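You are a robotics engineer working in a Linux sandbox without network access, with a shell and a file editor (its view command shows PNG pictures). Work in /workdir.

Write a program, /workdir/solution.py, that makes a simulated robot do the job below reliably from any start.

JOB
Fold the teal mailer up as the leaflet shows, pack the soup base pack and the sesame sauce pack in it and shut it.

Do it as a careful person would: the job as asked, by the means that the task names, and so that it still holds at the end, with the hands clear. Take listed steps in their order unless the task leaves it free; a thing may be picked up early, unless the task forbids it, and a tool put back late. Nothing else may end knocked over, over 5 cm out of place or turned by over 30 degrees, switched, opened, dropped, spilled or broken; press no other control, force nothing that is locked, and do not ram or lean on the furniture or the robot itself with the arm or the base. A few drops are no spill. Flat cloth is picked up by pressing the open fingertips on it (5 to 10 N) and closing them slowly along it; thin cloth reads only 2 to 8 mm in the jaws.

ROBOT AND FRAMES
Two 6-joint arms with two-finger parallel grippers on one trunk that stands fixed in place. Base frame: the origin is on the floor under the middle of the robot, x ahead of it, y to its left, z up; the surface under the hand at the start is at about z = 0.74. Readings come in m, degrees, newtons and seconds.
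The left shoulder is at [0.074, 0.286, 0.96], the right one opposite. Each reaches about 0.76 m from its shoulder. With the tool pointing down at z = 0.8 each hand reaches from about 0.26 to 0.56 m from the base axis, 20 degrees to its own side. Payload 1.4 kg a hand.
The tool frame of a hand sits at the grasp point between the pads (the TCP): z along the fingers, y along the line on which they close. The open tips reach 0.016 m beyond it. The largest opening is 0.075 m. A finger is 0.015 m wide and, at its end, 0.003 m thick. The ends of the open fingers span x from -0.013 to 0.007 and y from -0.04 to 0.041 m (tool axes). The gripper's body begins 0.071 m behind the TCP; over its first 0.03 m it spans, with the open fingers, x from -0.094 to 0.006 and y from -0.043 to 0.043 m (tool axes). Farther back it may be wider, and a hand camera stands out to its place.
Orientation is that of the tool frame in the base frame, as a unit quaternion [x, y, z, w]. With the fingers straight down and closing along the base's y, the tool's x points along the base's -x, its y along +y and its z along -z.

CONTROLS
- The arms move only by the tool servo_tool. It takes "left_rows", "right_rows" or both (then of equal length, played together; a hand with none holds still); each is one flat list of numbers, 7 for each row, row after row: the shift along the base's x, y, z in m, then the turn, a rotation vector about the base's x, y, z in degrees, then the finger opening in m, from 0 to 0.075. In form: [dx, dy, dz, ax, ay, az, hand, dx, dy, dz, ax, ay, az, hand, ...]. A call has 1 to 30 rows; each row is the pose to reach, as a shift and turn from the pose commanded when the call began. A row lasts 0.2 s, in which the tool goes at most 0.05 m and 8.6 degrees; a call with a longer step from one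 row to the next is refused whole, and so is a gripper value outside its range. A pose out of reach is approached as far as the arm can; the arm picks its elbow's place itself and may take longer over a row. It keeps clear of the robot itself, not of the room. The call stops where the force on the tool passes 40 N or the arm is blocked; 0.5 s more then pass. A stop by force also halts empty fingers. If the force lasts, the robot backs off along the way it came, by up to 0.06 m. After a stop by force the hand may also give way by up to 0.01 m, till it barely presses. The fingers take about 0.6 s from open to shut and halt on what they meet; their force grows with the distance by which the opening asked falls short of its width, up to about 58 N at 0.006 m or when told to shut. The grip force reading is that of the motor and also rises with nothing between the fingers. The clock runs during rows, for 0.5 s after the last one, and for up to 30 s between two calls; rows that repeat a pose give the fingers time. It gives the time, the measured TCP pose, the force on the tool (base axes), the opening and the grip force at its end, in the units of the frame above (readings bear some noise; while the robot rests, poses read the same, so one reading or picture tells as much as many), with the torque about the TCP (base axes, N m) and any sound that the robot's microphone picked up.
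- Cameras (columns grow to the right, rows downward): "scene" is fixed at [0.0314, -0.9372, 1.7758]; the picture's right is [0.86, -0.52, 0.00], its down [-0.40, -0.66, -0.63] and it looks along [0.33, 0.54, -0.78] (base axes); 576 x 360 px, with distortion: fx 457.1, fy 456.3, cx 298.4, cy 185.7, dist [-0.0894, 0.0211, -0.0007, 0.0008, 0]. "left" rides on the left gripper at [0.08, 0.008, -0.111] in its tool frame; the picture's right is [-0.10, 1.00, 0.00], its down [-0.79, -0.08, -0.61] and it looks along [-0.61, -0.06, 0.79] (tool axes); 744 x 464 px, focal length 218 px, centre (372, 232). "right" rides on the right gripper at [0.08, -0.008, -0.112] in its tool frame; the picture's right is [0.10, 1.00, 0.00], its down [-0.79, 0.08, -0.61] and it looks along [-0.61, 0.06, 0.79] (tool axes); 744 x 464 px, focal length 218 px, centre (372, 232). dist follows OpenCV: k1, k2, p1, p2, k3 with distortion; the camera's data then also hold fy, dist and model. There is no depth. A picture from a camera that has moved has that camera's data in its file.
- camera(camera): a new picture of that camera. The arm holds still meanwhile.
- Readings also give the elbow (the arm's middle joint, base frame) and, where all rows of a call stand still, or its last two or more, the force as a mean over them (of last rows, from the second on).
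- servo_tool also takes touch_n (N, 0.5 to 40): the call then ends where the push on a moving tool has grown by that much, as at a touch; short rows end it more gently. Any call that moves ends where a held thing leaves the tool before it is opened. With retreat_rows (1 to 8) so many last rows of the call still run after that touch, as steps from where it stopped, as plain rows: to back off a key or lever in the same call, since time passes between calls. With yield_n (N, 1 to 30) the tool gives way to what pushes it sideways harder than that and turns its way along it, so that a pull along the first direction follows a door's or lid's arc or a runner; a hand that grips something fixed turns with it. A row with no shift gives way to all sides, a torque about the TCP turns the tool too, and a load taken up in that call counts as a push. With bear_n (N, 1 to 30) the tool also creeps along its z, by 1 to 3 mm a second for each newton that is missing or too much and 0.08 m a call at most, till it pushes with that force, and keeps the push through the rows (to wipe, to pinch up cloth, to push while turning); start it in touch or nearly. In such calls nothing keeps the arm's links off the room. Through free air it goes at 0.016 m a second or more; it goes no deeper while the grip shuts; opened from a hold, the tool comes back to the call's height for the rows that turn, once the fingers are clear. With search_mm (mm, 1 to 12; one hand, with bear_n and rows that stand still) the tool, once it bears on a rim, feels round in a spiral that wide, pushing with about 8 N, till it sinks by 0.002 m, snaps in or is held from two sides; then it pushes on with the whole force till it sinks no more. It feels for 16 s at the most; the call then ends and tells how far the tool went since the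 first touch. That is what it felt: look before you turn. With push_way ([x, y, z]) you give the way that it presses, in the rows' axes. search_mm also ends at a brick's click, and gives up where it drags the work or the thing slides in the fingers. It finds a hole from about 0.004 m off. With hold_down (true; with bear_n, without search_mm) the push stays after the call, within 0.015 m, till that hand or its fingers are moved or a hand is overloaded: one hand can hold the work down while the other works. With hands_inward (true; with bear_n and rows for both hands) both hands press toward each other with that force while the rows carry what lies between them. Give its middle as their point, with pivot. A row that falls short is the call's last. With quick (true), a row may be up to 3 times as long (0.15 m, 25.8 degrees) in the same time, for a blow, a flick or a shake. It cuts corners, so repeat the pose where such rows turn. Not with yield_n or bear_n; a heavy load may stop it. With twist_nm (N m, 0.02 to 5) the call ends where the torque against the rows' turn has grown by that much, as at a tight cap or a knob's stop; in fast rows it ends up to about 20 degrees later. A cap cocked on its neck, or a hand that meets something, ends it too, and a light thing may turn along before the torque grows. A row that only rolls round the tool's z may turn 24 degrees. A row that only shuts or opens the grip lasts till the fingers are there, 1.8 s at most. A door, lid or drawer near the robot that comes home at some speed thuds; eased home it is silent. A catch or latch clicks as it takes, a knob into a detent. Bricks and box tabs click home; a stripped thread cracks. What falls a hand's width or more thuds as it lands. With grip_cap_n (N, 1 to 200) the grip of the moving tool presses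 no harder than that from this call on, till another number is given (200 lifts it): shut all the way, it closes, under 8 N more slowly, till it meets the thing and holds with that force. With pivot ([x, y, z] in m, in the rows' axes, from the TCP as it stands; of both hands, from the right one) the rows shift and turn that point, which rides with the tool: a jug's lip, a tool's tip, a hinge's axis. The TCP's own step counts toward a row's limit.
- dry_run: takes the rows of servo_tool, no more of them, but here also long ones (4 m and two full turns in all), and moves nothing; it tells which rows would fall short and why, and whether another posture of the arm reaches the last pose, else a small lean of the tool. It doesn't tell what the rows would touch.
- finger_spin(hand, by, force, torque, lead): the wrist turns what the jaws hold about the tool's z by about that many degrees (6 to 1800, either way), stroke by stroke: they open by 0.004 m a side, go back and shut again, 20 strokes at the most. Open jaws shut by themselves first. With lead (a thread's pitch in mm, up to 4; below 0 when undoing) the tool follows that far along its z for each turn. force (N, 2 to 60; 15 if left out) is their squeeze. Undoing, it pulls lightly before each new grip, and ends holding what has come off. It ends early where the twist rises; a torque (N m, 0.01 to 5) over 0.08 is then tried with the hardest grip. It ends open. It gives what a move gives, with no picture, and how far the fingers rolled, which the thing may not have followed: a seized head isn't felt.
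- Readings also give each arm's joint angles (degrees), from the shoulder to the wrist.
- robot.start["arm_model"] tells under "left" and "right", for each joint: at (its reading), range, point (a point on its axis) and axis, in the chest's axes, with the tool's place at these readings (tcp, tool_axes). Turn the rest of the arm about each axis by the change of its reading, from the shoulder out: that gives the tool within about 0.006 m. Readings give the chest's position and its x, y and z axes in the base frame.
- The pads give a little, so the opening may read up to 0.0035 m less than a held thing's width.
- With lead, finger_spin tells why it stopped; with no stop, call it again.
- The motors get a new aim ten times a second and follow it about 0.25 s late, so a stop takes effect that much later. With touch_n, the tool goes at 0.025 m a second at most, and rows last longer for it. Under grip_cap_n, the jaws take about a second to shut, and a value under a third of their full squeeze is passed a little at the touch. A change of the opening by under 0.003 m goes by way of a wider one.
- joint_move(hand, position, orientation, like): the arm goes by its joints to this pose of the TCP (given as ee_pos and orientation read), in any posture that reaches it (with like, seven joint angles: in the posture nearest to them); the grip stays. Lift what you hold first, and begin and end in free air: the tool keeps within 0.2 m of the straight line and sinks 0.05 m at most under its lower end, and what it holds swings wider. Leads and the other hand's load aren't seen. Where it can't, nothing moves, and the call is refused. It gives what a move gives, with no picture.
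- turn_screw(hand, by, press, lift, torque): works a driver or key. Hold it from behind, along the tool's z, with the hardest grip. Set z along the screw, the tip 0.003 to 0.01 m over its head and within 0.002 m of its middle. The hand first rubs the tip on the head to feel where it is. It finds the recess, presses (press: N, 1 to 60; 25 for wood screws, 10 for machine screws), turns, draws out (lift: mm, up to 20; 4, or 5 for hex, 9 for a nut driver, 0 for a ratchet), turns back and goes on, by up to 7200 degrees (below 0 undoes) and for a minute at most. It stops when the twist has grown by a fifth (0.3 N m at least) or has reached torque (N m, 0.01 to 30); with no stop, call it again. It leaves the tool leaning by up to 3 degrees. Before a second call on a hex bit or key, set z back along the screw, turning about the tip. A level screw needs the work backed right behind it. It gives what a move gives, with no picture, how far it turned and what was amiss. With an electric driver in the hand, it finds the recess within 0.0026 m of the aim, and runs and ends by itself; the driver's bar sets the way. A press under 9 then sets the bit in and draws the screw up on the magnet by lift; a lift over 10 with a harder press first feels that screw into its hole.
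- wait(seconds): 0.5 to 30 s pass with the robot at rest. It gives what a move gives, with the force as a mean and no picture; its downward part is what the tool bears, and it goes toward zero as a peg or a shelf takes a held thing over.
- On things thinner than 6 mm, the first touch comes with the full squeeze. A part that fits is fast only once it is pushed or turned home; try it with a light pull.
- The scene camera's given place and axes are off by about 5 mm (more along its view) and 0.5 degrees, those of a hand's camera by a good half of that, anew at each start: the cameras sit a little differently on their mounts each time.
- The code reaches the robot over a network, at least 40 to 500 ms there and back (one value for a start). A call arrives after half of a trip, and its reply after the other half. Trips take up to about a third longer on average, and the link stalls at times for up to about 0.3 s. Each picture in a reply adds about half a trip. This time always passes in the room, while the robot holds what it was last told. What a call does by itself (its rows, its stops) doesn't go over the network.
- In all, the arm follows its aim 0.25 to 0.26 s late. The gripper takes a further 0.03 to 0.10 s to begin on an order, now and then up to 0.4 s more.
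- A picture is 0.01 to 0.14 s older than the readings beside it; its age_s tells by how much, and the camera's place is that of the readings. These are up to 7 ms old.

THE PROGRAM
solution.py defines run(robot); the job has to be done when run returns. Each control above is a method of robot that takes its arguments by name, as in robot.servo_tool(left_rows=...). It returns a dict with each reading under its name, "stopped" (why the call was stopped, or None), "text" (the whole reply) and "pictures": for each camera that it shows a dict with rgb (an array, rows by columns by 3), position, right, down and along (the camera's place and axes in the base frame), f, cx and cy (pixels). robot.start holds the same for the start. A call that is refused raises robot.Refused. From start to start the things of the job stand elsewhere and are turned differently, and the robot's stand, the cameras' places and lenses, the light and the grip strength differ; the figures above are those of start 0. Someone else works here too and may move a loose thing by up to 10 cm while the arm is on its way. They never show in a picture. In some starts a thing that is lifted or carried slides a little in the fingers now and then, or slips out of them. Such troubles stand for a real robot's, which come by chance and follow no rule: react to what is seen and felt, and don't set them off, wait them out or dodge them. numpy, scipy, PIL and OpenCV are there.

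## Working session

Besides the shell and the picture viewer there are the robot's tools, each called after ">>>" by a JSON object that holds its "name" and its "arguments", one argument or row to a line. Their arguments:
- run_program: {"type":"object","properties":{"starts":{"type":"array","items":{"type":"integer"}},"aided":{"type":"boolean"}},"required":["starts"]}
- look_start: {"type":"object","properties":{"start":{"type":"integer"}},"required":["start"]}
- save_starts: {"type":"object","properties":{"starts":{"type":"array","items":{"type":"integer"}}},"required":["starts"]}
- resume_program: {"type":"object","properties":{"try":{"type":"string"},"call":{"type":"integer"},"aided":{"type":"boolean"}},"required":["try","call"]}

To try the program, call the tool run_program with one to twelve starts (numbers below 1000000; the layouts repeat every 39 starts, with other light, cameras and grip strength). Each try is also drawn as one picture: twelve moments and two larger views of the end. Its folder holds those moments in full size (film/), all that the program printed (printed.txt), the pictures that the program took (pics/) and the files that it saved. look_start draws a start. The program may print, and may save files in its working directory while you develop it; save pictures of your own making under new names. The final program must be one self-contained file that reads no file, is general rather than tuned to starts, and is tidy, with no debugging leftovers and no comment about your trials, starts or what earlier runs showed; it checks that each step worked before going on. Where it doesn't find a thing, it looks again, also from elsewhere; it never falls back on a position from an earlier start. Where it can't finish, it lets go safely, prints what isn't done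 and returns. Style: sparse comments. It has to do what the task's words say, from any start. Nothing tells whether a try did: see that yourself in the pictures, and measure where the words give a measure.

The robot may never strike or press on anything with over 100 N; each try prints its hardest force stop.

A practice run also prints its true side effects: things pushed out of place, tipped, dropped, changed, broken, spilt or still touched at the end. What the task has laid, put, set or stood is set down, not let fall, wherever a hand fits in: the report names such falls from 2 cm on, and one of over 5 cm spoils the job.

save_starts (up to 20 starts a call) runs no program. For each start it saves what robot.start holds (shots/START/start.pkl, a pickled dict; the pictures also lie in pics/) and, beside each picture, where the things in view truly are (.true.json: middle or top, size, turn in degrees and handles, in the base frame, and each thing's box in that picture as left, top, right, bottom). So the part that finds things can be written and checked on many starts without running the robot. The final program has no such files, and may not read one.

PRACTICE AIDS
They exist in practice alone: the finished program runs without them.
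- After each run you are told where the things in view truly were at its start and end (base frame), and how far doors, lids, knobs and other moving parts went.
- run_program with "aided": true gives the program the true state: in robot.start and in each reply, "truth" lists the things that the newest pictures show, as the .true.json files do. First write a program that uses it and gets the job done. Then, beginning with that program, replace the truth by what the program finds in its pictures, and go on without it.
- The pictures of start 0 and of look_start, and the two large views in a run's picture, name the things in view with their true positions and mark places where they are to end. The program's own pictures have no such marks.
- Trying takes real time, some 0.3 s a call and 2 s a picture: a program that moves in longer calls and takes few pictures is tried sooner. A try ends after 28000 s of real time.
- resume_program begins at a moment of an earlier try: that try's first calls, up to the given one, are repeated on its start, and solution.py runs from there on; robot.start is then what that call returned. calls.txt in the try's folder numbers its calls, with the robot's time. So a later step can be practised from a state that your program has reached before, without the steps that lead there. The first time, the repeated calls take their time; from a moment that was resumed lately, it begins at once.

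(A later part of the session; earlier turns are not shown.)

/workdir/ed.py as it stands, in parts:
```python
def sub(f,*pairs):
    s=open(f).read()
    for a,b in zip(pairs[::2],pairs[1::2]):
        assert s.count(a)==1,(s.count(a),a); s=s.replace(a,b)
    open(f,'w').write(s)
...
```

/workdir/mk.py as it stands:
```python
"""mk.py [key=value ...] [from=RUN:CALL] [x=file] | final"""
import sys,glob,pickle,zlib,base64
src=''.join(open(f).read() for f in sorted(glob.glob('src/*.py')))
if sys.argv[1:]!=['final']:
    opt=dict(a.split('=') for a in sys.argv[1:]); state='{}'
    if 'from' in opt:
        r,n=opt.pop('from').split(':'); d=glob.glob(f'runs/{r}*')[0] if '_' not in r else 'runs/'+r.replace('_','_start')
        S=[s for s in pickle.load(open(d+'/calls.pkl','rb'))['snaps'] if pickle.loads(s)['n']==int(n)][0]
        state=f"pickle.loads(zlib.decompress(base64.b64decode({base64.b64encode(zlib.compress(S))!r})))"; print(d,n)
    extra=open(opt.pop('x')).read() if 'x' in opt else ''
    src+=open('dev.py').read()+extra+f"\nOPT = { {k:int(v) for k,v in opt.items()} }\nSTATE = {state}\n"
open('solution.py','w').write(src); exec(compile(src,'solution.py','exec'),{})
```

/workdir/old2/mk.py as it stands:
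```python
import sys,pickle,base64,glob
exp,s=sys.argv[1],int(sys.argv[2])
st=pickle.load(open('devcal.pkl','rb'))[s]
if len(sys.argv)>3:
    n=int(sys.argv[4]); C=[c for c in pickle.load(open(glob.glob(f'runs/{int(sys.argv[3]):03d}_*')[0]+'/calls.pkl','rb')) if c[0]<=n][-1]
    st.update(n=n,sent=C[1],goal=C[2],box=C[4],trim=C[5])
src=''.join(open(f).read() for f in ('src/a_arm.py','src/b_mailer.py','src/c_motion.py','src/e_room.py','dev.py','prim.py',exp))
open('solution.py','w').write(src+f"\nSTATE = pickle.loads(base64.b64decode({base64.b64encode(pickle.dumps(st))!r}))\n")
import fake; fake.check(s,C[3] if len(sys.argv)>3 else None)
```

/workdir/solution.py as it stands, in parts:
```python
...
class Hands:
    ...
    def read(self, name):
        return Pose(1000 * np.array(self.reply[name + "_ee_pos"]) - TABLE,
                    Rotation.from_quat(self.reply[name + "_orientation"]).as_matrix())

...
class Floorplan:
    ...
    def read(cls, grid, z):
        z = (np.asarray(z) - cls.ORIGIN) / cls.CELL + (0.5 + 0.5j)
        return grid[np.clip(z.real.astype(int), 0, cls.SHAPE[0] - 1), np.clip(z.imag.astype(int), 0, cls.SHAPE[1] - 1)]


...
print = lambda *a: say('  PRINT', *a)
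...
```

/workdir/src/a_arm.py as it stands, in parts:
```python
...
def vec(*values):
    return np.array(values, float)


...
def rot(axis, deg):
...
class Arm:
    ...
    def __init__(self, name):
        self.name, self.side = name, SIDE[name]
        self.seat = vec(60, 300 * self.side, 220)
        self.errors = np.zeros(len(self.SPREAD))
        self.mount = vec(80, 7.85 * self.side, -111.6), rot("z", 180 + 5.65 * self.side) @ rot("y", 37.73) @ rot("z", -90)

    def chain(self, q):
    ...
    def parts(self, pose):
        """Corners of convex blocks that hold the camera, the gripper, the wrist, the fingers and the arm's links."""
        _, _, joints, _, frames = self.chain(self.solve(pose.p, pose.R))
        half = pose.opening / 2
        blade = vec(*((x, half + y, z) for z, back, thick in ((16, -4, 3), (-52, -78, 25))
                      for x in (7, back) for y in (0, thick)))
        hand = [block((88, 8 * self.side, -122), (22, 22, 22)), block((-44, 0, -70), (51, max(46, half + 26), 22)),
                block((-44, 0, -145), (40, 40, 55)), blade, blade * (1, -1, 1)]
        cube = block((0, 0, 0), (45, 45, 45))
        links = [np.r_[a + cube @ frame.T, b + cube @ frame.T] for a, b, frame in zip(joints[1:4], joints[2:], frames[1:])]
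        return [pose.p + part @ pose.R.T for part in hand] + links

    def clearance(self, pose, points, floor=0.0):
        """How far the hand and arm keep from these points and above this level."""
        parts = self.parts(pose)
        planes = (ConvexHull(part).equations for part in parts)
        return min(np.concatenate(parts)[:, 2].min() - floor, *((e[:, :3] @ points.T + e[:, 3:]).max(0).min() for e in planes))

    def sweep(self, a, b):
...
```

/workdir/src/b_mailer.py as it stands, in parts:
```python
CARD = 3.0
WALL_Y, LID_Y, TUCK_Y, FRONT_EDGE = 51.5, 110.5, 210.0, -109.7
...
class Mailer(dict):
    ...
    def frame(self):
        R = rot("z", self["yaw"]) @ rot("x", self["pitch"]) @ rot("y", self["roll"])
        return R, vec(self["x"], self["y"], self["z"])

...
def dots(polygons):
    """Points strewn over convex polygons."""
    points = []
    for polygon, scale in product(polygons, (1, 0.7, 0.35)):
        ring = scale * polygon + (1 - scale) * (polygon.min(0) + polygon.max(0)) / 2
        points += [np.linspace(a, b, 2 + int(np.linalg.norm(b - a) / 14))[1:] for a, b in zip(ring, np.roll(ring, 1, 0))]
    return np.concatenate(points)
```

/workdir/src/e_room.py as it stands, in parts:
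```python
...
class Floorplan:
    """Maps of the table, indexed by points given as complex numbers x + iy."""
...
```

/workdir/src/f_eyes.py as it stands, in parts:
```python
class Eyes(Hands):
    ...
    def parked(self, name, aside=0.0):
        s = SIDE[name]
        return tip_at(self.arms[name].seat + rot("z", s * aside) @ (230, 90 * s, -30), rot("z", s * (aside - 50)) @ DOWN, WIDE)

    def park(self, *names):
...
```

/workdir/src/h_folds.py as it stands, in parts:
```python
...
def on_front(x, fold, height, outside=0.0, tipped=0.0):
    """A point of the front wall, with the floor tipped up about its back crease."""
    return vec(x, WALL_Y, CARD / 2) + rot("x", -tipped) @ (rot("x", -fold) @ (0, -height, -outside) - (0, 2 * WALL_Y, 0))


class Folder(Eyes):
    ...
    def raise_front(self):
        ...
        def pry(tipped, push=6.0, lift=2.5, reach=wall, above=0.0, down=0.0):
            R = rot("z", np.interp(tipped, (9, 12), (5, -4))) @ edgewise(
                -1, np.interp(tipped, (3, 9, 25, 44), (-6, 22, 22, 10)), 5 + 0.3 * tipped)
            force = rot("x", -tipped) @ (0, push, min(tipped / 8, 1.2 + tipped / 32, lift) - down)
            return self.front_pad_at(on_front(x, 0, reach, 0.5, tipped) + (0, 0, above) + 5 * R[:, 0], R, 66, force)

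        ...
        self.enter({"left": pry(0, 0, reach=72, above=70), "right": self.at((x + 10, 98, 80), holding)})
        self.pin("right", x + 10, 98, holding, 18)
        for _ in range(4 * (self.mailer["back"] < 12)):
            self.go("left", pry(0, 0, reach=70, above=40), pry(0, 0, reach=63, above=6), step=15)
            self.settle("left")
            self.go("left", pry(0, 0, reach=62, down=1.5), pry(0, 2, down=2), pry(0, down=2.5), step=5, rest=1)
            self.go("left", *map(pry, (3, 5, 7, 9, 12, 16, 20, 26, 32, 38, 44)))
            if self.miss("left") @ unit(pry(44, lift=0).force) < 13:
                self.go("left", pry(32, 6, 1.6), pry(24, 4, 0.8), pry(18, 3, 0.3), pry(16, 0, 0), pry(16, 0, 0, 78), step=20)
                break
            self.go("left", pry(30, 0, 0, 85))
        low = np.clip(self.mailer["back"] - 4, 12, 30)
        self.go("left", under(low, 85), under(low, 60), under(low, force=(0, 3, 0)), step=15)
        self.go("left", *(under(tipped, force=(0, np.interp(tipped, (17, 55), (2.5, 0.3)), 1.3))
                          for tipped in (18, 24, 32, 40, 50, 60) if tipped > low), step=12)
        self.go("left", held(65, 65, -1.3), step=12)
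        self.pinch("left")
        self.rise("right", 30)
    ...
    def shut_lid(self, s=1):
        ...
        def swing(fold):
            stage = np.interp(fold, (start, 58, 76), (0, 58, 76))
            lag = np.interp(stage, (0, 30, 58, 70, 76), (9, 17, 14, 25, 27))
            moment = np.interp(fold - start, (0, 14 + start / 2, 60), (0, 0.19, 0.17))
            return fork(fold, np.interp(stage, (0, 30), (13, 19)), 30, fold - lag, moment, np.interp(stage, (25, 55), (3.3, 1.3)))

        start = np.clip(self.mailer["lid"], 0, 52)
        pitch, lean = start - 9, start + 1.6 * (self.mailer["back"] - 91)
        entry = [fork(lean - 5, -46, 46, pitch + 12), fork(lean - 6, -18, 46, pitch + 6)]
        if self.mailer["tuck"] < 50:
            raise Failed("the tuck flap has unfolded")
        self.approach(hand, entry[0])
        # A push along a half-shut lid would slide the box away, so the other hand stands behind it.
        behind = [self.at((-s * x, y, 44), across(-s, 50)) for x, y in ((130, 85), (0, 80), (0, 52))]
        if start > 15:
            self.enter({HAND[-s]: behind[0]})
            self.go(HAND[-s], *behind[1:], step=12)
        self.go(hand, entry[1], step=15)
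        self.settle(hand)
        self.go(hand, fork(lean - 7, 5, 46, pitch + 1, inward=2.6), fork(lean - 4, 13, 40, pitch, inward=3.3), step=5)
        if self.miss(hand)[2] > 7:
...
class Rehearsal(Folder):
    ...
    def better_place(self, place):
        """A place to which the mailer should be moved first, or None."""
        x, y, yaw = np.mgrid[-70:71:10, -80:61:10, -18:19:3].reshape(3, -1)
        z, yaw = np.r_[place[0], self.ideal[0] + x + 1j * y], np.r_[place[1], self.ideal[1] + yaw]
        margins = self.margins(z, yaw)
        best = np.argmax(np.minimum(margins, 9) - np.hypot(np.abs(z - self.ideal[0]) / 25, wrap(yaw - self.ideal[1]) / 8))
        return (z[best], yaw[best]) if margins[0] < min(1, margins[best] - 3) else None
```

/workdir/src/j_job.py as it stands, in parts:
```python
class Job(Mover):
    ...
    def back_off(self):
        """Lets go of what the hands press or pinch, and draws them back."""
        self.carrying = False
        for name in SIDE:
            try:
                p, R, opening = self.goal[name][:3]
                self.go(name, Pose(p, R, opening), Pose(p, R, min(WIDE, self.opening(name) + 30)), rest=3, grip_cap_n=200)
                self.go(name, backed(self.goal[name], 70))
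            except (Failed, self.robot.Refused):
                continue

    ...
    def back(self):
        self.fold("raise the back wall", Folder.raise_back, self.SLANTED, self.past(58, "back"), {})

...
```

```bash
cd /workdir; for r in 075 076 077 079 080 081; do for d in runs/${r}_*; do grep -B1 "^DONE" $d/log.txt | grep " li=" | sed -E 's/.*err\([^)]*\)//' ; done; done; cat src/d_sight.py
```

```text
 fr=82 ba=94 li=89 tu=87 w+=90 w-=109(90) q 0.74 
 fr=83 ba=92 li=91 tu=84(88) w+=94(90) w-=107(89) q 0.80 
 fr=86(82) ba=92 li=91 tu=84(88) w+=91 w-=104(89) q 0.75 
 fr=82 ba=92 li=92 tu=84 w+=85(89) w-=92(89) q 0.78 
 fr=88 ba=93 li=91 tu=86 w+=113(91) w-=81(89) q 0.76 
 fr=86 ba=93 li=95(54) tu=85(33) w+=87 w-=90 q 0.76 
 fr=83 ba=92 li=91 tu=104(88) w+=87(90) w-=108(89) q 0.78 
 fr=91 ba=93 li=91 tu=85 w+=87 w-=84(89) q 0.76 
 fr=83 ba=92 li=91 tu=112 w+=107(90) w-=96(89) q 0.81 
 fr=84 ba=92 li=92 tu=104(88) w+=83(89) w-=102(89) q 0.82 
 fr=82 ba=92 li=91 tu=84 w+=113(90) w-=83(90) q 0.80 
 fr=91 ba=92 li=92 tu=83 w+=89 w-=86 q 0.74 
 fr=82 ba=92 li=90 tu=108 w+=96(91) w-=90 q 0.78 
 fr=82 ba=93 li=89 tu=111 w+=83(90) w-=86(89) q 0.77 
 fr=82 ba=93 li=90 tu=121(88) w+=83(90) w-=111(89) q 0.81 
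 fr=83 ba=93 li=88(91) tu=110 w+=98(91) w-=104(89) q 0.80 
 fr=82 ba=93 li=90 tu=85 w+=110(91) w-=106(89) q 0.81 
 fr=82 ba=92 li=91 tu=85(88) w+=113(90) w-=86 q 0.80 
 fr=82 ba=95 li=92 tu=85 w+=86(90) w-=92(89) q 0.79 
 fr=82 ba=92 li=92 tu=103(88) w+=87 w-=85(89) q 0.82 
 fr=82 ba=92 li=90 tu=107(88) w+=86(90) w-=87 q 0.78 
 fr=83 ba=92 li=90 tu=112 w+=100(91) w-=107(89) q 0.82 
 fr=83 ba=94(91) li=90 tu=87 w+=92 w-=106(89) q 0.80 
 fr=82 ba=93 li=89 tu=119 w+=80(89) w-=88 q 0.80 
 fr=91(82) ba=92 li=91 tu=84(88) w+=107(91) w-=87 q 0.72 
 fr=82 ba=92 li=92 tu=84 w+=86 w-=91 q 0.80 
 fr=83 ba=94 li=91 tu=86 w+=87 w-=87 q 0.77 
 fr=82 ba=95 li=90 tu=88 w+=95(90) w-=91 q 0.80 
 fr=83 ba=94 li=90 tu=86 w+=86(90) w-=86(89) q 0.77 
 fr=83 ba=93 li=90 tu=114(88) w+=86(89) w-=107(90) q 0.81 
 fr=83 ba=92 li=91 tu=85 w+=114(91) w-=86(89) q 0.79 
 fr=82 ba=94 li=90 tu=86 w+=83(89) w-=102(89) q 0.73 
 fr=82 ba=92 li=92 tu=111(88) w+=85(90) w-=101(90) q 0.77 
 fr=83 ba=95 li=90 tu=87 w+=96(91) w-=93(89) q 0.78 
 fr=89 ba=90 li=93 tu=82 w+=110(91) w-=83(89) q 0.79 
 fr=89 ba=93 li=84(92) tu=89 w+=106(91) w-=90 q 0.80 


class View:
    """A picture, its camera's pose and the measures of colour that are taken from it."""

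    def __init__(self, picture, pose, blinds):
        self.p, self.R = pose
        self.focal = vec(picture["f"], picture.get("fy", picture["f"]))
        self.centre = vec(picture["cx"], picture["cy"]) - 0.5
        self.barrel = picture.get("dist", (0, 0))[:2]
        rgb = cv2.GaussianBlur(np.asarray(picture["rgb"], np.float32), (0, 0), 0.9)
        self.size = np.array(rgb.shape[1::-1])
        red, self.light, blue = cv2.split(np.log(rgb + 4))
        self.red, self.blue = red - self.light, blue - self.light
        self.free = np.ones(rgb.shape[:2], np.float32)
        for points in blinds:
            uv = self.project(points[(points - self.p) @ self.R[:, 2] > 5])
            if len(uv) > 2:
                cv2.fillConvexPoly(self.free, cv2.convexHull(uv.astype(np.int32)), 0)
        self.free = cv2.erode(self.free, np.ones((13, 13)), borderValue=0)
        packs = cv2.morphologyEx((self.blue < -0.15).astype(np.float32), cv2.MORPH_OPEN, np.ones((4, 4)))
        self.open = self.free * (1 - cv2.dilate(packs, np.ones((5, 5))))
        self.teal = np.clip((-0.32 * self.red - 0.68 * self.blue - 0.125) / 0.06, -1, 1) * self.open
        self.coarse = cv2.resize(self.teal, None, fx=0.5, fy=0.5, interpolation=cv2.INTER_AREA)
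        level = cv2.GaussianBlur(rgb[..., 1], (0, 0), 5) + 20
        self.slopes = cv2.merge([slope / level for mix in ((-19.0, 22.0, -5.0), (5.0, 8.0, 7.0))
                                 for slope in np.gradient(rgb @ np.float32(mix))[::-1]])

    def project(self, points):
        local = (points - self.p) @ self.R
        xy = np.clip(local[..., :2] / np.maximum(local[..., 2:], 1), -20, 20)
        r2 = (xy * xy).sum(-1, keepdims=True)
        return xy * (1 + self.barrel[0] * r2 + self.barrel[1] * r2 * r2) * self.focal + self.centre

    @staticmethod
    def sample(image, uv):
        grid = uv.reshape(-1, *uv.shape[-2:]).astype(np.float32)
        return cv2.remap(image, grid, None, cv2.INTER_LINEAR).reshape(uv.shape[:-1] + image.shape[2:])

    def from_above(self, image, cells, height=0.0):
        return self.sample(image, self.project(raised(cells, height)))


class Tracker:
    """Fits the jointed model of the mailer to pictures."""

    SPACING, CORNER = 5.0, vec(-220, -120)

    def __init__(self):
        names = list(PANELS)
        self.owner = np.full((400, 440), -1, np.int32)
        for k, panel in enumerate(PANELS.values()):
            cv2.fillPoly(self.owner, [(panel.outline - self.CORNER).round().astype(np.int32)], k)
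        samples = []
        for k, (name, panel) in enumerate(PANELS.items()):
            for a, b in zip(panel.outline, np.roll(panel.outline, -1, 0)):
                count, outward = round(np.linalg.norm(b - a) / self.SPACING), unit(b - a)[::-1] * (1, -1)
                for point in np.linspace(a, b, 2 * count + 1)[1::2]:
                    other = self.owned_by(point + 1.2 * outward)
                    crease = other >= 0 and names[other] == panel.parent
                    if other < 0 or PANELS[names[other]].parent != name:
                        samples.append(((*point, CARD / 2), (*outward, 0), k, other if crease else k))
        self.points, self.outward, self.panel, self.other = map(np.array, zip(*samples))
        self.crease = self.panel != self.other
        self.along = np.cross(self.outward, (0, 0, 1))

    def owned_by(self, xy):
        cell = np.clip(xy - self.CORNER + 0.5, 0, (439, 399)).astype(int)
        return self.owner[cell[..., 1], cell[..., 0]]

    def rim(self, view, R, t):
        """World points of the panels' edges, on the face of the card that the camera sees."""
        normal = R[:, :, 2]
        side = np.sign(((view.p - t) * normal).sum(1) - CARD / 2)
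        a, b = normal[self.panel], normal[self.other]
        lift = np.minimum(side[self.panel], side[self.other]) * CARD / 2 / (1 + np.abs((a * b).sum(1)))
        return np.einsum("nij,nj->ni", R[self.panel], self.points) + t[self.panel] + lift[:, None] * (a + b)

    def edges(self, view, mailer):
        """The edge points in sight: their numbers, pixels, outward normals and lengths in the picture."""
        R, t = mailer.frames()
        points = self.rim(view, R, t)
        flat = (np.r_[[view.p], points] - t[:, None]) @ R - (0, 0, CARD / 2)
        eye, ends = flat[:, :1], flat[:, 1:]
        k, n = np.nonzero(ends[..., 2] * np.sign(eye[..., 2]) < -1.7)
        ray = ends[k, n] - eye[k, 0]
        seen = ~self.crease | ((R[self.panel, :, 2] * R[self.other, :, 2]).sum(1) < cos(25))
        seen[n[self.owned_by(eye[k, 0, :2] - ray[:, :2] * eye[k, 0, 2:] / ray[:, 2:]) == k]] = False
        uv = view.project(points)
        index = np.flatnonzero(seen & (view.sample(view.open, uv) > 0.5))
        along, outward = (view.project(points[index] + np.einsum("nij,nj->ni", R[self.panel[index]], v[index]))
                          - uv[index] for v in (self.along, self.outward))
        normal = unit(along[:, ::-1] * (1, -1))
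        normal *= np.sign((normal * outward).sum(1, keepdims=True))
        return index, uv[index], normal, self.SPACING * np.linalg.norm(along, axis=1)

    def contrast(self, view, index, uv, normal, shading):
        """How much each pixel looks like the edge: teal ends there, or the shade changes."""
        slopes = view.sample(view.slopes, uv)
        tint, shade = (slopes[..., :2] * normal).sum(-1), (slopes[..., 2:] * normal).sum(-1)
        return np.maximum(np.where(self.crease[index], np.abs(tint), -tint), 0) + shading * np.abs(shade)

    def score(self, views, mailer):
        total, polygons = 0.0, mailer.polygons()
        for view in views:
            mask = np.zeros(view.coarse.shape, np.uint8)
            for polygon in polygons:
                cv2.fillPoly(mask, [(8 * view.project(polygon) - 4).astype(np.int32)], 1, shift=4)
            total += 0.4 * cv2.mean(view.coarse, mask)[0] * cv2.countNonZero(mask)
            index, uv, normal, length = self.edges(view, mailer)
            if len(index):
                total += (np.tanh(self.contrast(view, index, uv, normal, 0.5)) - 0.4) @ length
        return total

    def climb(self, views, mailer, size):
        best = self.score(views, mailer)
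        while size > 1:
            trials = [mailer.plus([key], [sign * size * scale])
                      for key, scale in (("x", 1), ("y", 1), ("yaw", 0.5)) for sign in (1, -1)]
            scores = [self.score(views, trial) for trial in trials]
            if max(scores) > best:
                best, mailer = max(scores), trials[np.argmax(scores)]
            else:
                size /= 2
        return mailer

    def search(self, views, mailer, ranges):
        """Tries the pose and, fold by fold, the whole range of each."""
        for size in (12, 6):
            mailer = self.climb(views, mailer, size)
            for name, (low, high) in ranges.items():
                trials = [mailer.but({name: angle}) for angle in np.arange(low, high + 1, 3 if name == "back" else 6)]
                if name == "back":
                    trials = [trial.rocked(tipped) for trial in trials for tipped in (False, True)]
                mailer = max([mailer] + trials, key=lambda trial: self.score(views, trial))
        return mailer

    def matches(self, view, mailer, span, shading):
        index, uv, normal, length = self.edges(view, mailer)
        if not len(index):
            return index, uv, normal, length
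        offsets = np.arange(-span - 0.5, span + 0.6, 0.5)[:, None]
        line = uv + offsets[..., None] * normal
        contrast = self.contrast(view, index, line, normal, shading) * view.sample(view.open, line)
        k = (contrast * np.exp(-0.5 * (offsets / span) ** 2))[1:-1].argmax(0) + 1
        before, peak, after = (contrast[k + d, np.arange(len(k))] for d in (-1, 0, 1))
        offset = offsets[k, 0] + np.clip(0.25 * (after - before) / np.maximum(2 * peak - before - after, 1e-6), -0.5, 0.5)
        return index, uv + offset[:, None] * normal, normal, np.clip(2 * peak - 0.6, 0, 1)

    def refine(self, views, mailer, spreads, spans, shading=0.5):
        """Draws the model's edges onto those of the pictures. Returns it and the share of edges that agree."""
        keys, spread = list(spreads), vec(*spreads.values())
        moved = np.zeros(len(keys))
        for span in spans:
            found = [self.matches(view, mailer.plus(keys, moved), span, shading) for view in views]
            strength = np.concatenate([match[3] for match in found])

            def gaps(steps):
                frames = mailer.plus(keys, steps).frames()
                return np.concatenate([((view.project(self.rim(view, *frames)[index]) - uv) * normal).sum(1)
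                                       for view, (index, uv, normal, _) in zip(views, found)])

            gap = gaps(moved)
            slope = np.clip([(gaps(moved + 1e-3 * e) - gap) * 1e3 for e in np.eye(len(keys))], -30, 30)
            for scale in (2, 3, 4, 5):
                weighted = slope * strength / (1 + (gap * scale / span) ** 2) * (3 / span) ** 2
                step = -np.linalg.solve(weighted @ slope.T + np.diag(spread ** -2), weighted @ gap + moved / spread ** 2)
                moved, gap = moved + step, gap + step @ slope
        return mailer.plus(keys, moved), (strength * (np.abs(gap) < 1.5)).sum() / max(len(gap), 100)

    def fit(self, views, mailer, ranges, wide=False):
        """The best fit from near the expected pose or, if wide, from all round it, and its agreement."""
        starts = mailer.stances()
        if wide:
            starts += [self.climb(views, start.plus(("x", "y", "yaw"), step), 40) for start in starts
                       for step in ((0, 0, 30), (0, 0, -30), (70, 0, 0), (-70, 0, 0), (0, 70, 0), (0, -70, 0))]
        guess = max((self.search(views, start, ranges) for start in starts), key=partial(self.score, views))
        spreads = dict(x=10, y=10, yaw=4, **{name: 8 for name in PANELS if name in ranges or guess[name]})
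        return self.refine(views, guess, spreads, (6, 4, 2.5, 2.5))
```

```bash
cd /workdir; cat src/e_room.py src/i_table.py
```

```text
def hull(z):
    return flatten(cv2.convexHull(np.c_[z.real, z.imag].astype(np.float32))[:, 0]) if len(z) else z


class Floorplan:
    """Maps of the table, indexed by points given as complex numbers x + iy."""

    CELL, ORIGIN, SHAPE = 5.0, complex(0, -800), (200, 280)

    def __init__(self, views, mailer):
        """Colours count from the table's own, next to the blank. Clutter is what is white or red."""
        cells, blank = self.cells(), self.cover(map(flatten, mailer.polygons()))
        layers = np.array([view.from_above(cv2.merge([view.light, view.red, view.blue, view.free]), cells)
                           for view in views])
        colour = np.ma.median(np.ma.masked_where(np.repeat(layers[..., 3:] < 0.9, 3, -1), layers[..., :3]), axis=0)
        colour -= np.ma.median(colour[np.abs(self.distance(blank) - 30) < 15], axis=0)
        light, red, blue = np.moveaxis(colour.filled(0), -1, 0)
        white = (light > 0.55 * np.percentile(light, 98)) & (blue - red < 0.1) & (blue > -0.25)
        white = cv2.morphologyEx(white.astype(np.uint8), cv2.MORPH_OPEN, np.ones((3, 3)))
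        clutter = self.cover([hull(cells[self.largest(white, 11)])]) | (red > 0.5)
        tint = np.ma.masked_where(colour.mask[..., 0] | (self.distance(blank) < 12), np.clip(blue - red, 0, 0.5))
        self.on_table, self.clear = self.within_edges(tint), self.distance(clutter)

    @classmethod
    def within_edges(cls, tint):
        """Distance from the table's near and left edges, the two lines along which the floor's blue tint begins."""
        cells, (dx, dy) = cls.cells(), np.gradient(tint)
        slope = np.ma.filled(dx + 1j * dy, 0) * (cells.real < 650)

        def edge(inward):
            depth = (cells / spin(inward)).real
            steps, bounds = np.histogram(depth, 400, (-1000, 1000), weights=-(slope / spin(inward)).real)
            steps = np.convolve(steps, (1, 2, 1), "same")
            return steps.max(), depth - bounds[steps.argmax()] - cls.CELL / 2

        angle = max(np.arange(-12, 12.1, 0.5), key=lambda angle: edge(angle)[0] + edge(angle - 90)[0])
        return np.minimum(edge(angle)[1], edge(angle - 90)[1])

    @staticmethod
    def largest(mask, gap=5):
        """The largest patch of the mask, with small gaps closed."""
        mask = cv2.morphologyEx(mask.astype(np.uint8), cv2.MORPH_CLOSE, np.ones((gap, gap)))
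        labels = cv2.connectedComponents(cv2.morphologyEx(mask, cv2.MORPH_OPEN, np.ones((3, 3))))[1]
        return labels == 1 + np.bincount(labels.ravel(), minlength=2)[1:].argmax()

    @classmethod
    def cells(cls):
        i, j = np.indices(cls.SHAPE)
        return cls.ORIGIN + cls.CELL * (i + 1j * j)

    @classmethod
    def distance(cls, mask):
        return cls.CELL * np.minimum(cv2.distanceTransform((~mask).astype(np.uint8), cv2.DIST_L2, 5), 1000)

    @classmethod
    def cover(cls, polygons):
        mask = np.zeros(cls.SHAPE, np.uint8)
        for polygon in filter(len, polygons):
            z = (np.asarray(polygon) - cls.ORIGIN) / cls.CELL
            cv2.fillPoly(mask, [np.c_[z.imag, z.real].round().astype(np.int32)], 1)
        return mask > 0

    @classmethod
    def read(cls, grid, z):
        z = (np.asarray(z) - cls.ORIGIN) / cls.CELL + (0.5 + 0.5j)
        return grid[np.clip(z.real.astype(int), 0, cls.SHAPE[0] - 1), np.clip(z.imag.astype(int), 0, cls.SHAPE[1] - 1)]


def reach(z):
    """Distance of table points from the seat of the nearer arm."""
    return np.hypot(z.real - 60, np.abs(z.imag) - 300)


class Shoves:
    """Plans how a fingertip on the table slides the flat blank about by pushing square against its edges."""

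    HUB, GYRATION, FINGER, RUN_UP = 45j, 135.0, 5.0, 17.0
    RIGHT_EDGES = ((192 + 47j, 1j), (192 - 47j, -1j), (209.7 + 34j, 1), (209.7 - 30j, 1), (24 - 109.7j, -1j),
                   (75 - 109.7j, -1j), (5 + 261.5j, 1j), (38 + 261.5j, 1j), (72.4 + 228j, 1), (126.2 + 170j, 1),
                   (131.6 - 78j, 1), (131.6 + 78j, 1))
    RIGHT_HULL = (210 + 46j, 210, 210 - 46j, 170 - 50j, 132 - 92j, 107 - 107j, 40 - 110j, 170 + 50j, 132 + 92j,
                  126 + 153j, 126 + 185j, 70 + 248j, 51 + 262j, 15 + 262j)

    def __init__(self, plan, packs=()):
        edges = [*self.RIGHT_EDGES, *((-np.conj(p), -np.conj(n)) for p, n in self.RIGHT_EDGES)]
        self.moves = [self.slide(p, n, length) for p, n in edges for length in (10, 22, 45, 80, 130)]
        self.hull = np.r_[self.RIGHT_HULL, -np.conj(self.RIGHT_HULL)]
        cells, from_packs = plan.cells(), plan.distance(plan.cover(packs))
        self.room = np.minimum(plan.clear, from_packs) - 12
        self.room = np.minimum(self.room, cells.real - 130)
        self.footing = plan.on_table - 50
        self.finger_fits = ((plan.on_table > 12) & (plan.clear > 55) & (from_packs > 30) & (cells.real > 225)
                            & (reach(cells) < 590) & (reach(cells) > 190))

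    @classmethod
    def slide(cls, point, normal, length):
        """The blank's shift and turn, and the finger's track, in five stages of one push (box frame)."""
        arm = point - cls.HUB
        rate = (np.conj(arm) * -normal).imag / cls.GYRATION ** 2
        turns = np.exp(1j * rate * np.linspace(0, length, 5) / abs(1j * rate * arm - normal))
        shifts = cls.HUB * (1 - turns) - normal * (turns - 1) / (1j * rate)
        return shifts, turns, np.r_[point + cls.RUN_UP * normal, shifts + turns * (point + cls.FINGER * normal)]

    def margin(self, z, e):
        room = Floorplan.read(self.room, z[..., None] + e[..., None] * self.hull).min(-1)
        return np.minimum(room, Floorplan.read(self.footing, z + e * self.HUB))

    @staticmethod
    def error(z, e, goal):
        return np.hypot(np.abs(z - goal[0]) / 14, np.angle(e / goal[1], deg=True) / 5)

    def search(self, start, goal, width=250):
        """A short list of (place, turn, move) that brings the blank from start to goal, or as near as found."""
        shifts, turns, tracks = map(np.array, zip(*self.moves))
        z, e, routes = np.array([start[0]]), np.array([start[1]]), [[]]
        best = float(self.error(*start, goal)), []
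        while best[0] > 0.7 and routes and len(routes[0]) < 16:
            fits = Floorplan.read(self.finger_fits, z[:, None, None] + e[:, None, None] * tracks).all(-1)
            i, k = np.nonzero(fits)
            zs, es = z[i, None] + e[i, None] * shifts[k, 1:], e[i, None] * turns[k, 1:]
            free = self.margin(zs, es).min(-1) >= np.minimum(self.margin(z, e), 0)[i]
            i, k, zs, es = i[free], k[free], zs[free, -1], es[free, -1]
            errors = self.error(zs, es, goal)
            order = np.argsort(errors)
            kind = np.round(zs / 20) + 1000 * np.round(np.angle(es, deg=True) / 8)
            keep = order[np.sort(np.unique(kind[order], return_index=True)[1])[:width]]
            routes = [routes[i[n]] + [(z[i[n]], e[i[n]], self.moves[k[n]])] for n in keep]
            z, e = zs[keep], es[keep]
            if routes and errors[keep[0]] < best[0] - 0.2:
                best = errors[keep[0]], routes[0]
        return best[1]


def find_blank(views):
    """The pose at which the flat blank covers most teal in the views from above, and the share that it covers."""
    teal = np.clip(sum(view.from_above(view.teal, Floorplan.cells()) for view in views), -1, 1)
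    best = Mailer(), 0.0
    for yaw in range(-180, 180, 5):
        shape = np.zeros((121, 121), np.float32)
        for polygon in Mailer(yaw=yaw).polygons():
            cv2.fillPoly(shape, [(polygon[:, 1::-1] / Floorplan.CELL + 60.5).astype(np.int32)], 1)
        pattern = 1.5 * shape - 0.5 * cv2.dilate(shape, np.ones((11, 11)))
        match = cv2.filter2D(teal, -1, pattern / shape.sum(), borderType=cv2.BORDER_CONSTANT)
        if match.max() > best[1]:
            place = Floorplan.cells().flat[match.argmax()]
            best = Mailer(x=place.real, y=place.imag, yaw=yaw), match.max()
    return best


PACK_SIZE = vec(90, 52, 17)
PACK_IS_YELLOW = {"soup base pack": True, "sesame sauce pack": False}
Pack = namedtuple("Pack", "place yaw")


def corners(pack):
    return pack.place + spin(pack.yaw) * flatten(PACK_SIZE[:2] / 2 * [(1, 1), (-1, 1), (-1, -1), (1, -1)])


def pack_pixels(view, name):
    """Both packs are less blue than the table and the mailer; the yellow one is the redder."""
    blue, free = (view.from_above(image, Floorplan.cells()[50:120, 50:176]) for image in (view.blue, view.free))
    table = np.median(np.r_[blue[free > 0.9], np.full(200, 0.05)])
    coloured = (view.blue < table - 0.13) & (0.32 * view.red + 0.68 * view.blue < -0.2)
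    return (coloured & ((view.red > 1.3 * view.blue - 0.1) == PACK_IS_YELLOW[name])) * view.free


def pack_end(view, name, start, way):
    """How far the pack extends from a table point in a direction."""
    along = np.arange(110)
    return along[view.from_above(pack_pixels(view, name), start + way * along, 12) > 0.5].max(initial=0)


def find_pack(views, name, base=0.0):
    """Where the pack lies, and whether a near view shows all of it lying flat at this height. None if it is not seen."""
    masks, cells = [pack_pixels(view, name) for view in views], Floorplan.cells()
    votes = cv2.blur(sum(view.from_above(mask, cells, base + 10) for view, mask in zip(views, masks)), (11, 11))
    if votes.max() < 0.2:
        return None, False
    rough = cells.flat[votes.argmax()]
    patch = rough + flatten(np.moveaxis(np.indices((180, 180)), 0, -1) - 90)
    best = Pack(rough, 0.0), 99.0
    for view, mask in zip(views, masks):
        # Cast onto the level of its top, and onto that down to which its sides show, the pack is what both share.
        shared = True
        for z in np.linspace(PACK_SIZE[2], 0, 3):
            outline = np.argwhere(Floorplan.largest(view.from_above(mask, patch, base + z) > 0.5).T)
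            if len(outline) < 500 or view.p[2] > 700:
                break
            shared &= cv2.fillConvexPoly(np.zeros(patch.shape, np.uint8), cv2.convexHull(outline), 1) > 0
            middle, (a, b), yaw = cv2.minAreaRect(np.argwhere(shared))
            misfit = np.abs(vec(max(a, b), min(a, b)) + 1 - PACK_SIZE[:2]).max()
            if misfit < best[1]:
                best = Pack(patch[0, 0] + complex(*middle), yaw + 90 * (b > a)), misfit
    return best[0], best[1] < 9


Grasp = namedtuple("Grasp", "hand flip tilt")


def over(z, height, R, opening=0.0, push=0j, down=0.0):
    return tip_at((z.real, z.imag, height), R, opening, (push.real, push.imag, -down))


def nearer_hand(z):
    return "left" if z.imag > 0 else "right"


def taking(pack, grasp, height, opening=0.0):
    """The pose of a hand that takes the pack across its width and leans along it."""
    yaw = pack.yaw + grasp.flip
    place = pack.place - spin(yaw) * np.interp(grasp.tilt, (-22, -10, 20, 42), (-15, 0, 0, 22))
    return over(place, height, rot("z", yaw) @ rot("y", -grasp.tilt) @ DOWN, opening)


class Mover(Folder):
    """Moves the packs and the flat blank about on the table."""

    PARKED, LOW = -350, 34

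    def __init__(self, robot):
        super().__init__(robot)
        self.table, self.packs, self.missed = None, {}, []

    def obstacles(self):
        points = [super().obstacles(), *(dots([raised(corners(pack), PACK_SIZE[2])]) for pack in self.packs.values())]
        if self.table:
            rim = Floorplan.cells()[self.table.clear == Floorplan.CELL][::4]
            points.append(raised(rim, 60))
        return np.concatenate(points)

    def peek(self, z, swing):
        """A view of a table point from well above."""
        hand = nearer_hand(z)
        seat, bearing = flatten(self.arms[hand].seat), self.bearing(hand, z)
        distance, tilt = (np.interp(abs(z - seat), (200, 450, 700), values) for values in ((270, 370, 500), (-12, 0, 25)))
        place = seat + distance * spin(bearing)
        R = rot("z", bearing + swing) @ rot("y", -tilt) @ DOWN
        self.approach(hand, over(complex(max(place.real, 260), place.imag), 200, R, WIDE))
        return self.view(hand)

    def find_packs(self):
        """Searches the table for the packs whose place is not known."""
        for shift in (0, -110, 110):
            lost = [name for name in PACK_IS_YELLOW if name not in self.packs]
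            if lost:
                views = self.survey(shift)
                self.table = self.table or Floorplan(views, self.mailer)
            for name in lost:
                pack, whole = find_pack(views, name)
                for swing in (0, 40, -40):
                    if pack and not whole:
                        pack, whole = find_pack([self.peek(pack.place, swing)], name)
                if whole:
                    self.packs[name] = pack
        if len(self.packs) < len(PACK_IS_YELLOW):
            raise Failed("a pack is nowhere to be seen")

    def bearing(self, hand, z):
        return np.angle(z - flatten(self.arms[hand].seat), deg=True)

    def from_packs(self, but=None):
        return Floorplan.distance(Floorplan.cover(corners(pack) for name, pack in self.packs.items() if name != but))

    def fits(self, hand, pose, from_packs):
        """Whether the hand gets down to this pose clear of box, table, robot, clutter and the other pack."""
        arm = self.arms[hand]
        if not self.reaches(hand, [pose, pose._replace(p=pose.p + (0, 0, 85))], 3):
            return False
        if self.locked and arm.clearance(pose._replace(p=pose.p + (0, 0, 15)), dots(self.mailer.polygons())) < 4:
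            return False
        if arm.clearance(Pose(*arm.chain(arm.aim(pose))[:2], pose.opening), SHELF_EDGE, -np.inf) < 0:
            return False
        body = np.concatenate(arm.parts(pose)[:3])
        tips = pose.p + block((-6, 0, 4), (14, pose.opening / 2 + 7, 12)) @ pose.R.T
        points = np.r_[body, tips]
        z, height = flatten(points), points[:, 2]
        return (body[:, 2].min() > 6 and z[height < 140].real.min() > 170
                and Floorplan.read(self.table.clear, z - 0.45 * height).min() > 8
                and Floorplan.read(from_packs, z[height < 24]).min() > 0)

    def grasps(self, hand, pack, from_packs, tilts=(8, 0, 20, -10, 30, -22, 42, -34)):
        options = (Grasp(hand, flip, tilt) for tilt in tilts for flip in
                   sorted((0, 180), key=lambda flip: abs(wrap(pack.yaw + flip - self.bearing(hand, pack.place)))))
        return (grasp for grasp in sorted(options, key=self.missed.count)
                if self.fits(hand, taking(pack, grasp, 5, WIDE), from_packs))

    def places(self, hand, from_packs):
        """Where the right hand may park a pack, or where the left one may leave it for the right; best first."""
        z, polygons = Floorplan.cells(), [flatten(polygon) for polygon in self.mailer.polygons()]
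        margins = [self.table.on_table - 55, self.table.clear - 70, from_packs - 70, z.real - 250]
        for name in {hand, "right"}:
            margins.append(115 - np.abs(np.abs(z - flatten(self.arms[name].seat)) - 385))
        if hand == "right":
            margins += [Floorplan.distance(Floorplan.cover(polygons)) - 90, self.PARKED - 30 - z.imag]
        else:
            margins.append(Floorplan.distance(Floorplan.cover(polygons[:1])) - 35)
        score = np.minimum(np.min(margins, 0), 25) - 0.05 * np.abs(z - (420 - 450j if hand == "right" else 380))
        for _ in range(6):
            place = z.flat[score.argmax()]
            score[np.abs(z - place) < 25] = -np.inf
            yield from (Pack(place, self.bearing(hand, place) + swing) for swing in (0, 45, -45, 90))

    def pick(self, name, grasp):
        """Looks at the pack from close above, grips it, and lifts it if it is held by its middle."""
        hand, expected = grasp.hand, self.packs.pop(name)
        self.missed.append(grasp)
        self.approach(hand, taking(expected, grasp, 90, WIDE))
        pack, whole = find_pack([self.view(hand)], name)
        if not whole:
            raise Failed(f"the {name} is not where it was")
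        if abs(pack.place - expected.place) > 20 or abs(wrap(pack.yaw - expected.yaw, 180)) > 12:
            self.packs[name] = pack
            raise Failed(f"the {name} lies elsewhere")
        pack = pack._replace(yaw=expected.yaw + wrap(pack.yaw - expected.yaw, 180))
        self.go(hand, taking(pack, grasp, 32, WIDE))
        self.settle(hand)
        self.go(hand, taking(pack, grasp, 5, WIDE), step=10)
        self.grip(hand, 0, rest=5, grip_cap_n=12)
        if grasp.tilt < 15 and not 28 < pack_end(self.view(hand), name, pack.place, -spin(pack.yaw + grasp.flip)) < 60:
            raise Failed(f"the {name} has been moved")
        self.carrying = True
        self.carry(hand, taking(pack, grasp, self.LOW))
        self.missed.clear()

    def carry(self, hand, *poses, step=20.0):
        for pose in poses:
            if abs(self.opening(hand) - PACK_SIZE[1]) > 8:
                raise Failed("the pack is not between the fingers")
            self.go(hand, pose, step=step)

    def let_go(self, hand, opening):
        self.carry(hand, self.goal[hand])
        self.carrying = False
        self.grip(hand, opening, grip_cap_n=200)

    def finger(self, hand, z, height, push=0j, down=0.0):
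        """The pose of a shut hand that works on the table with its fingertips."""
        bearing = self.bearing(hand, z)
        lean = np.interp(abs(z - flatten(self.arms[hand].seat)), (400, 550, 680), (0, 24, 51))
        roll = np.clip(-90 * SIDE[hand] - np.interp(z.real, (290, 360), (bearing, 0)), -105, 105)
        return over(z, height, rot("z", bearing) @ rot("y", -lean) @ rot("z", roll) @ DOWN, 0.0, push, down)

    def rake(self, name):
        """Draws a pack that no hand can take toward the nearer arm."""
        pack = self.packs.pop(name)
        hand = nearer_hand(pack.place)
        finger, out = partial(self.finger, hand), spin(self.bearing(hand, pack.place))
        beyond = ((corners(pack) - pack.place) / out).real.max() + 22
        start = next((z for z in pack.place + out * np.arange(beyond, -35, -4)
                      if self.reaches(hand, [finger(z, 3, down=3)], 0) and Floorplan.read(self.table.clear, z) > 25), None)
        if start is None or reach(start) < 500:
            raise Failed(f"no hand can get at the {name}")
        self.approach(hand, finger(start - 80 * out, 70))
        self.go(hand, finger(start, 32))
        self.go(hand, finger(start, 3, down=3), finger(start - 120 * out, 3, -3 * out, 3), step=8)
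        self.go(hand, finger(start - 115 * out, 5), finger(start - 115 * out, 80))

    def put_down(self, name, place, grasp):
        hand = grasp.hand
        self.carry(hand, taking(place, grasp, self.LOW))
        self.carry(hand, taking(place, grasp, 5), step=8)
        self.let_go(hand, WIDE)
        self.go(hand, taking(place, grasp, 90, WIDE))
        pack, whole = find_pack([self.view(hand)], name)
        self.packs[name] = pack if whole else place

    def ferry(self, name):
        """Takes the pack one stage toward the free part of the table on the right."""
        from_packs = self.from_packs(name)
        for hand in sorted(("right", "left"), key=lambda hand: sum(grasp.hand == hand for grasp in self.missed) // 3):
            for grasp in self.grasps(hand, self.packs[name], from_packs):
                for place in self.places(hand, from_packs):
                    for putting in self.grasps(hand, place, from_packs, [grasp.tilt]):
                        self.pick(name, grasp)
                        return self.put_down(name, place, putting)
        self.rake(name)

    def pack_in(self, name, level):
        def inside(x, y, z, pitch=9.0, opening=0.0):
            return self.at((x, y, z), edgewise(1, grasp.tilt, pitch), opening)

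        grasp = next(self.grasps("right", self.packs[name], self.from_packs(name), (8, 0, 20)), None)
        if not grasp:
            return self.ferry(name)
        self.pick(name, grasp)
        self.carry("right", inside(220, -25, self.LOW, 0), inside(160, -20, 80), inside(0, -13, 78))
        self.carry("right", inside(0, 3, 11 + PACK_SIZE[2] * level), step=8)
        self.let_go("right", 62)
        self.go("right", inside(0, -13, 75, opening=62), inside(0, -30, 100, opening=62))

    def shove(self, track):
        hand = nearer_hand(track.mean())
        finger, ways = partial(self.finger, hand), np.gradient(track) / np.abs(np.gradient(track))
        self.approach(hand, finger(track[0], 35))
        self.go(hand, *(finger(track[0], height) for height in (6, 4, 2)), finger(track[0], 0, down=2), step=8)
        self.go(hand, *(finger(z, 0, 2 * way, 2) for z, way in zip(track[1:], ways[1:])), step=11)
        short = np.clip(-(flatten(self.miss(hand)) / ways[-1]).real, 0, 15)
        self.go(hand, finger(track[-1] + short * ways[-1], 0, 2 * ways[-1], 2), step=8, rest=2)
        self.go(hand, finger(track[-1] - 6 * ways[-1], 1), finger(track[-1] - 6 * ways[-1], 60))
```

```bash
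cd /workdir; python3 mk.py final; awk 'length>120{print FILENAME": "FNR": "length}' src/*.py; python3 -m pyflakes solution.py 2>&1 | head; python3 - <<'E'
import ast,re,collections
s=open('/workdir/solution.py').read(); t=ast.parse(s)
names=collections.Counter(re.findall(r'[A-Za-z_]\w*',s))
print([n for n,c in names.items() if c==1 and any((isinstance(x,(ast.FunctionDef,ast.ClassDef)) and x.name==n) or (isinstance(x,ast.Name) and x.id==n and isinstance(x.ctx,ast.Store)) or (isinstance(x,ast.arg) and x.arg==n) or (isinstance(x,ast.Attribute) and x.attr==n and isinstance(x.ctx,ast.Store)) for x in ast.walk(t))])
E
grep -n "truth\|open(\|pickle" solution.py
```

```text
src/a_arm.py: 138: 122
src/a_arm.py: 225: 123
src/a_arm.py: 232: 127
src/b_mailer.py: 115: 121
src/d_sight.py: 147: 122
src/d_sight.py: 167: 121
src/e_room.py: 176: 121
src/f_eyes.py: 55: 127
src/h_folds.py: 15: 121
src/h_folds.py: 104: 125
src/h_folds.py: 352: 130
src/h_folds.py: 446: 122
src/i_table.py: 41: 122
src/i_table.py: 156: 123
src/j_job.py: 19: 122
python3.13: No module named pyflakes
['__missing__', 'run']
```

```bash
cd /workdir; cp solution.py /tmp/before.py; python3 - <<'E'
from ed import *
sub('src/a_arm.py',
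"""        self.mount = vec(80, 7.85 * self.side, -111.6), rot("z", 180 + 5.65 * self.side) @ rot("y", 37.73) @ rot("z", -90)
""","""        self.mount = (vec(80, 7.85 * self.side, -111.6),
                      rot("z", 180 + 5.65 * self.side) @ rot("y", 37.73) @ rot("z", -90))
""",
"""b + cube @ frame.T] for a, b, frame""","""b + cube @ frame.T]
                 for a, b, frame""",
""".min() - floor, *((e[:, :3]""",""".min() - floor,
                   *((e[:, :3]""")
sub('src/b_mailer.py',"""/ 14))[1:] for a, b""","""/ 14))[1:]
                   for a, b""")
sub('src/d_sight.py',"""np.maximum(2 * peak - before - after, 1e-6), -0.5, 0.5)""","""np.maximum(2 * peak - before - after, 1e-6),
                                         -0.5, 0.5)""",
"""np.diag(spread ** -2), weighted @ gap""","""np.diag(spread ** -2),
                                        weighted @ gap""")
sub('src/e_room.py',"Where the pack lies, and whether a near view shows all of it lying flat at this height. None if it is not seen.","Where the pack lies (None if unseen), and whether a near view shows all of it lying flat at this height.")
sub('src/f_eyes.py',"""(230, 90 * s, -30), rot("z", s * (aside - 50))""","""(230, 90 * s, -30),
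                      rot("z", s * (aside - 50))""")
sub('src/h_folds.py',"""    return vec(x, WALL_Y, CARD / 2) + rot("x", -tipped) @ (rot("x", -fold) @ (0, -height, -outside) - (0, 2 * WALL_Y, 0))
""","""    return (vec(x, WALL_Y, CARD / 2)
            + rot("x", -tipped) @ (rot("x", -fold) @ (0, -height, -outside) - (0, 2 * WALL_Y, 0)))
""",
"""pry(16, 0, 0, 78), step=20)""","""pry(16, 0, 0, 78),
                        step=20)""",
"""30, fold - lag, moment, np.interp(stage""","""30, fold - lag, moment,
                        np.interp(stage""",
"""np.minimum(margins, 9) - np.hypot""","""np.minimum(margins, 9)
                         - np.hypot""",
"so the other hand stands behind it.","so the other hand leans against its back.")
sub('src/i_table.py',"""(200, 450, 700), values) for values""","""(200, 450, 700), values)
                          for values""",
"""down=3)], 0) and Floorplan.read""","""down=3)], 0)
                      and Floorplan.read""")
sub('src/j_job.py',"""+ 30)), rest=3, grip_cap_n=200)""","""+ 30)),
                        rest=3, grip_cap_n=200)""")
E
python3 mk.py final; awk 'length>120{print FILENAME": "FNR": "length}' solution.py; python3 -c "
import ast,difflib
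a,b=(ast.unparse(ast.parse(open(f).read())).split('\n') for f in ('/tmp/before.py','solution.py'))
print([l for l in difflib.unified_diff(a,b,n=0)])"; mkdir -p finals; cp solution.py finals/v1.py; md5sum solution.py
```

```text
['--- \n', '+++ \n', '@@ -772 +772 @@\n', '-    """Where the pack lies, and whether a near view shows all of it lying flat at this height. None if it is not seen."""', '+    """Where the pack lies (None if unseen), and whether a near view shows all of it lying flat at this height."""']
d5294e4599f8f7768de2a6c0b34d28bf  solution.py
```

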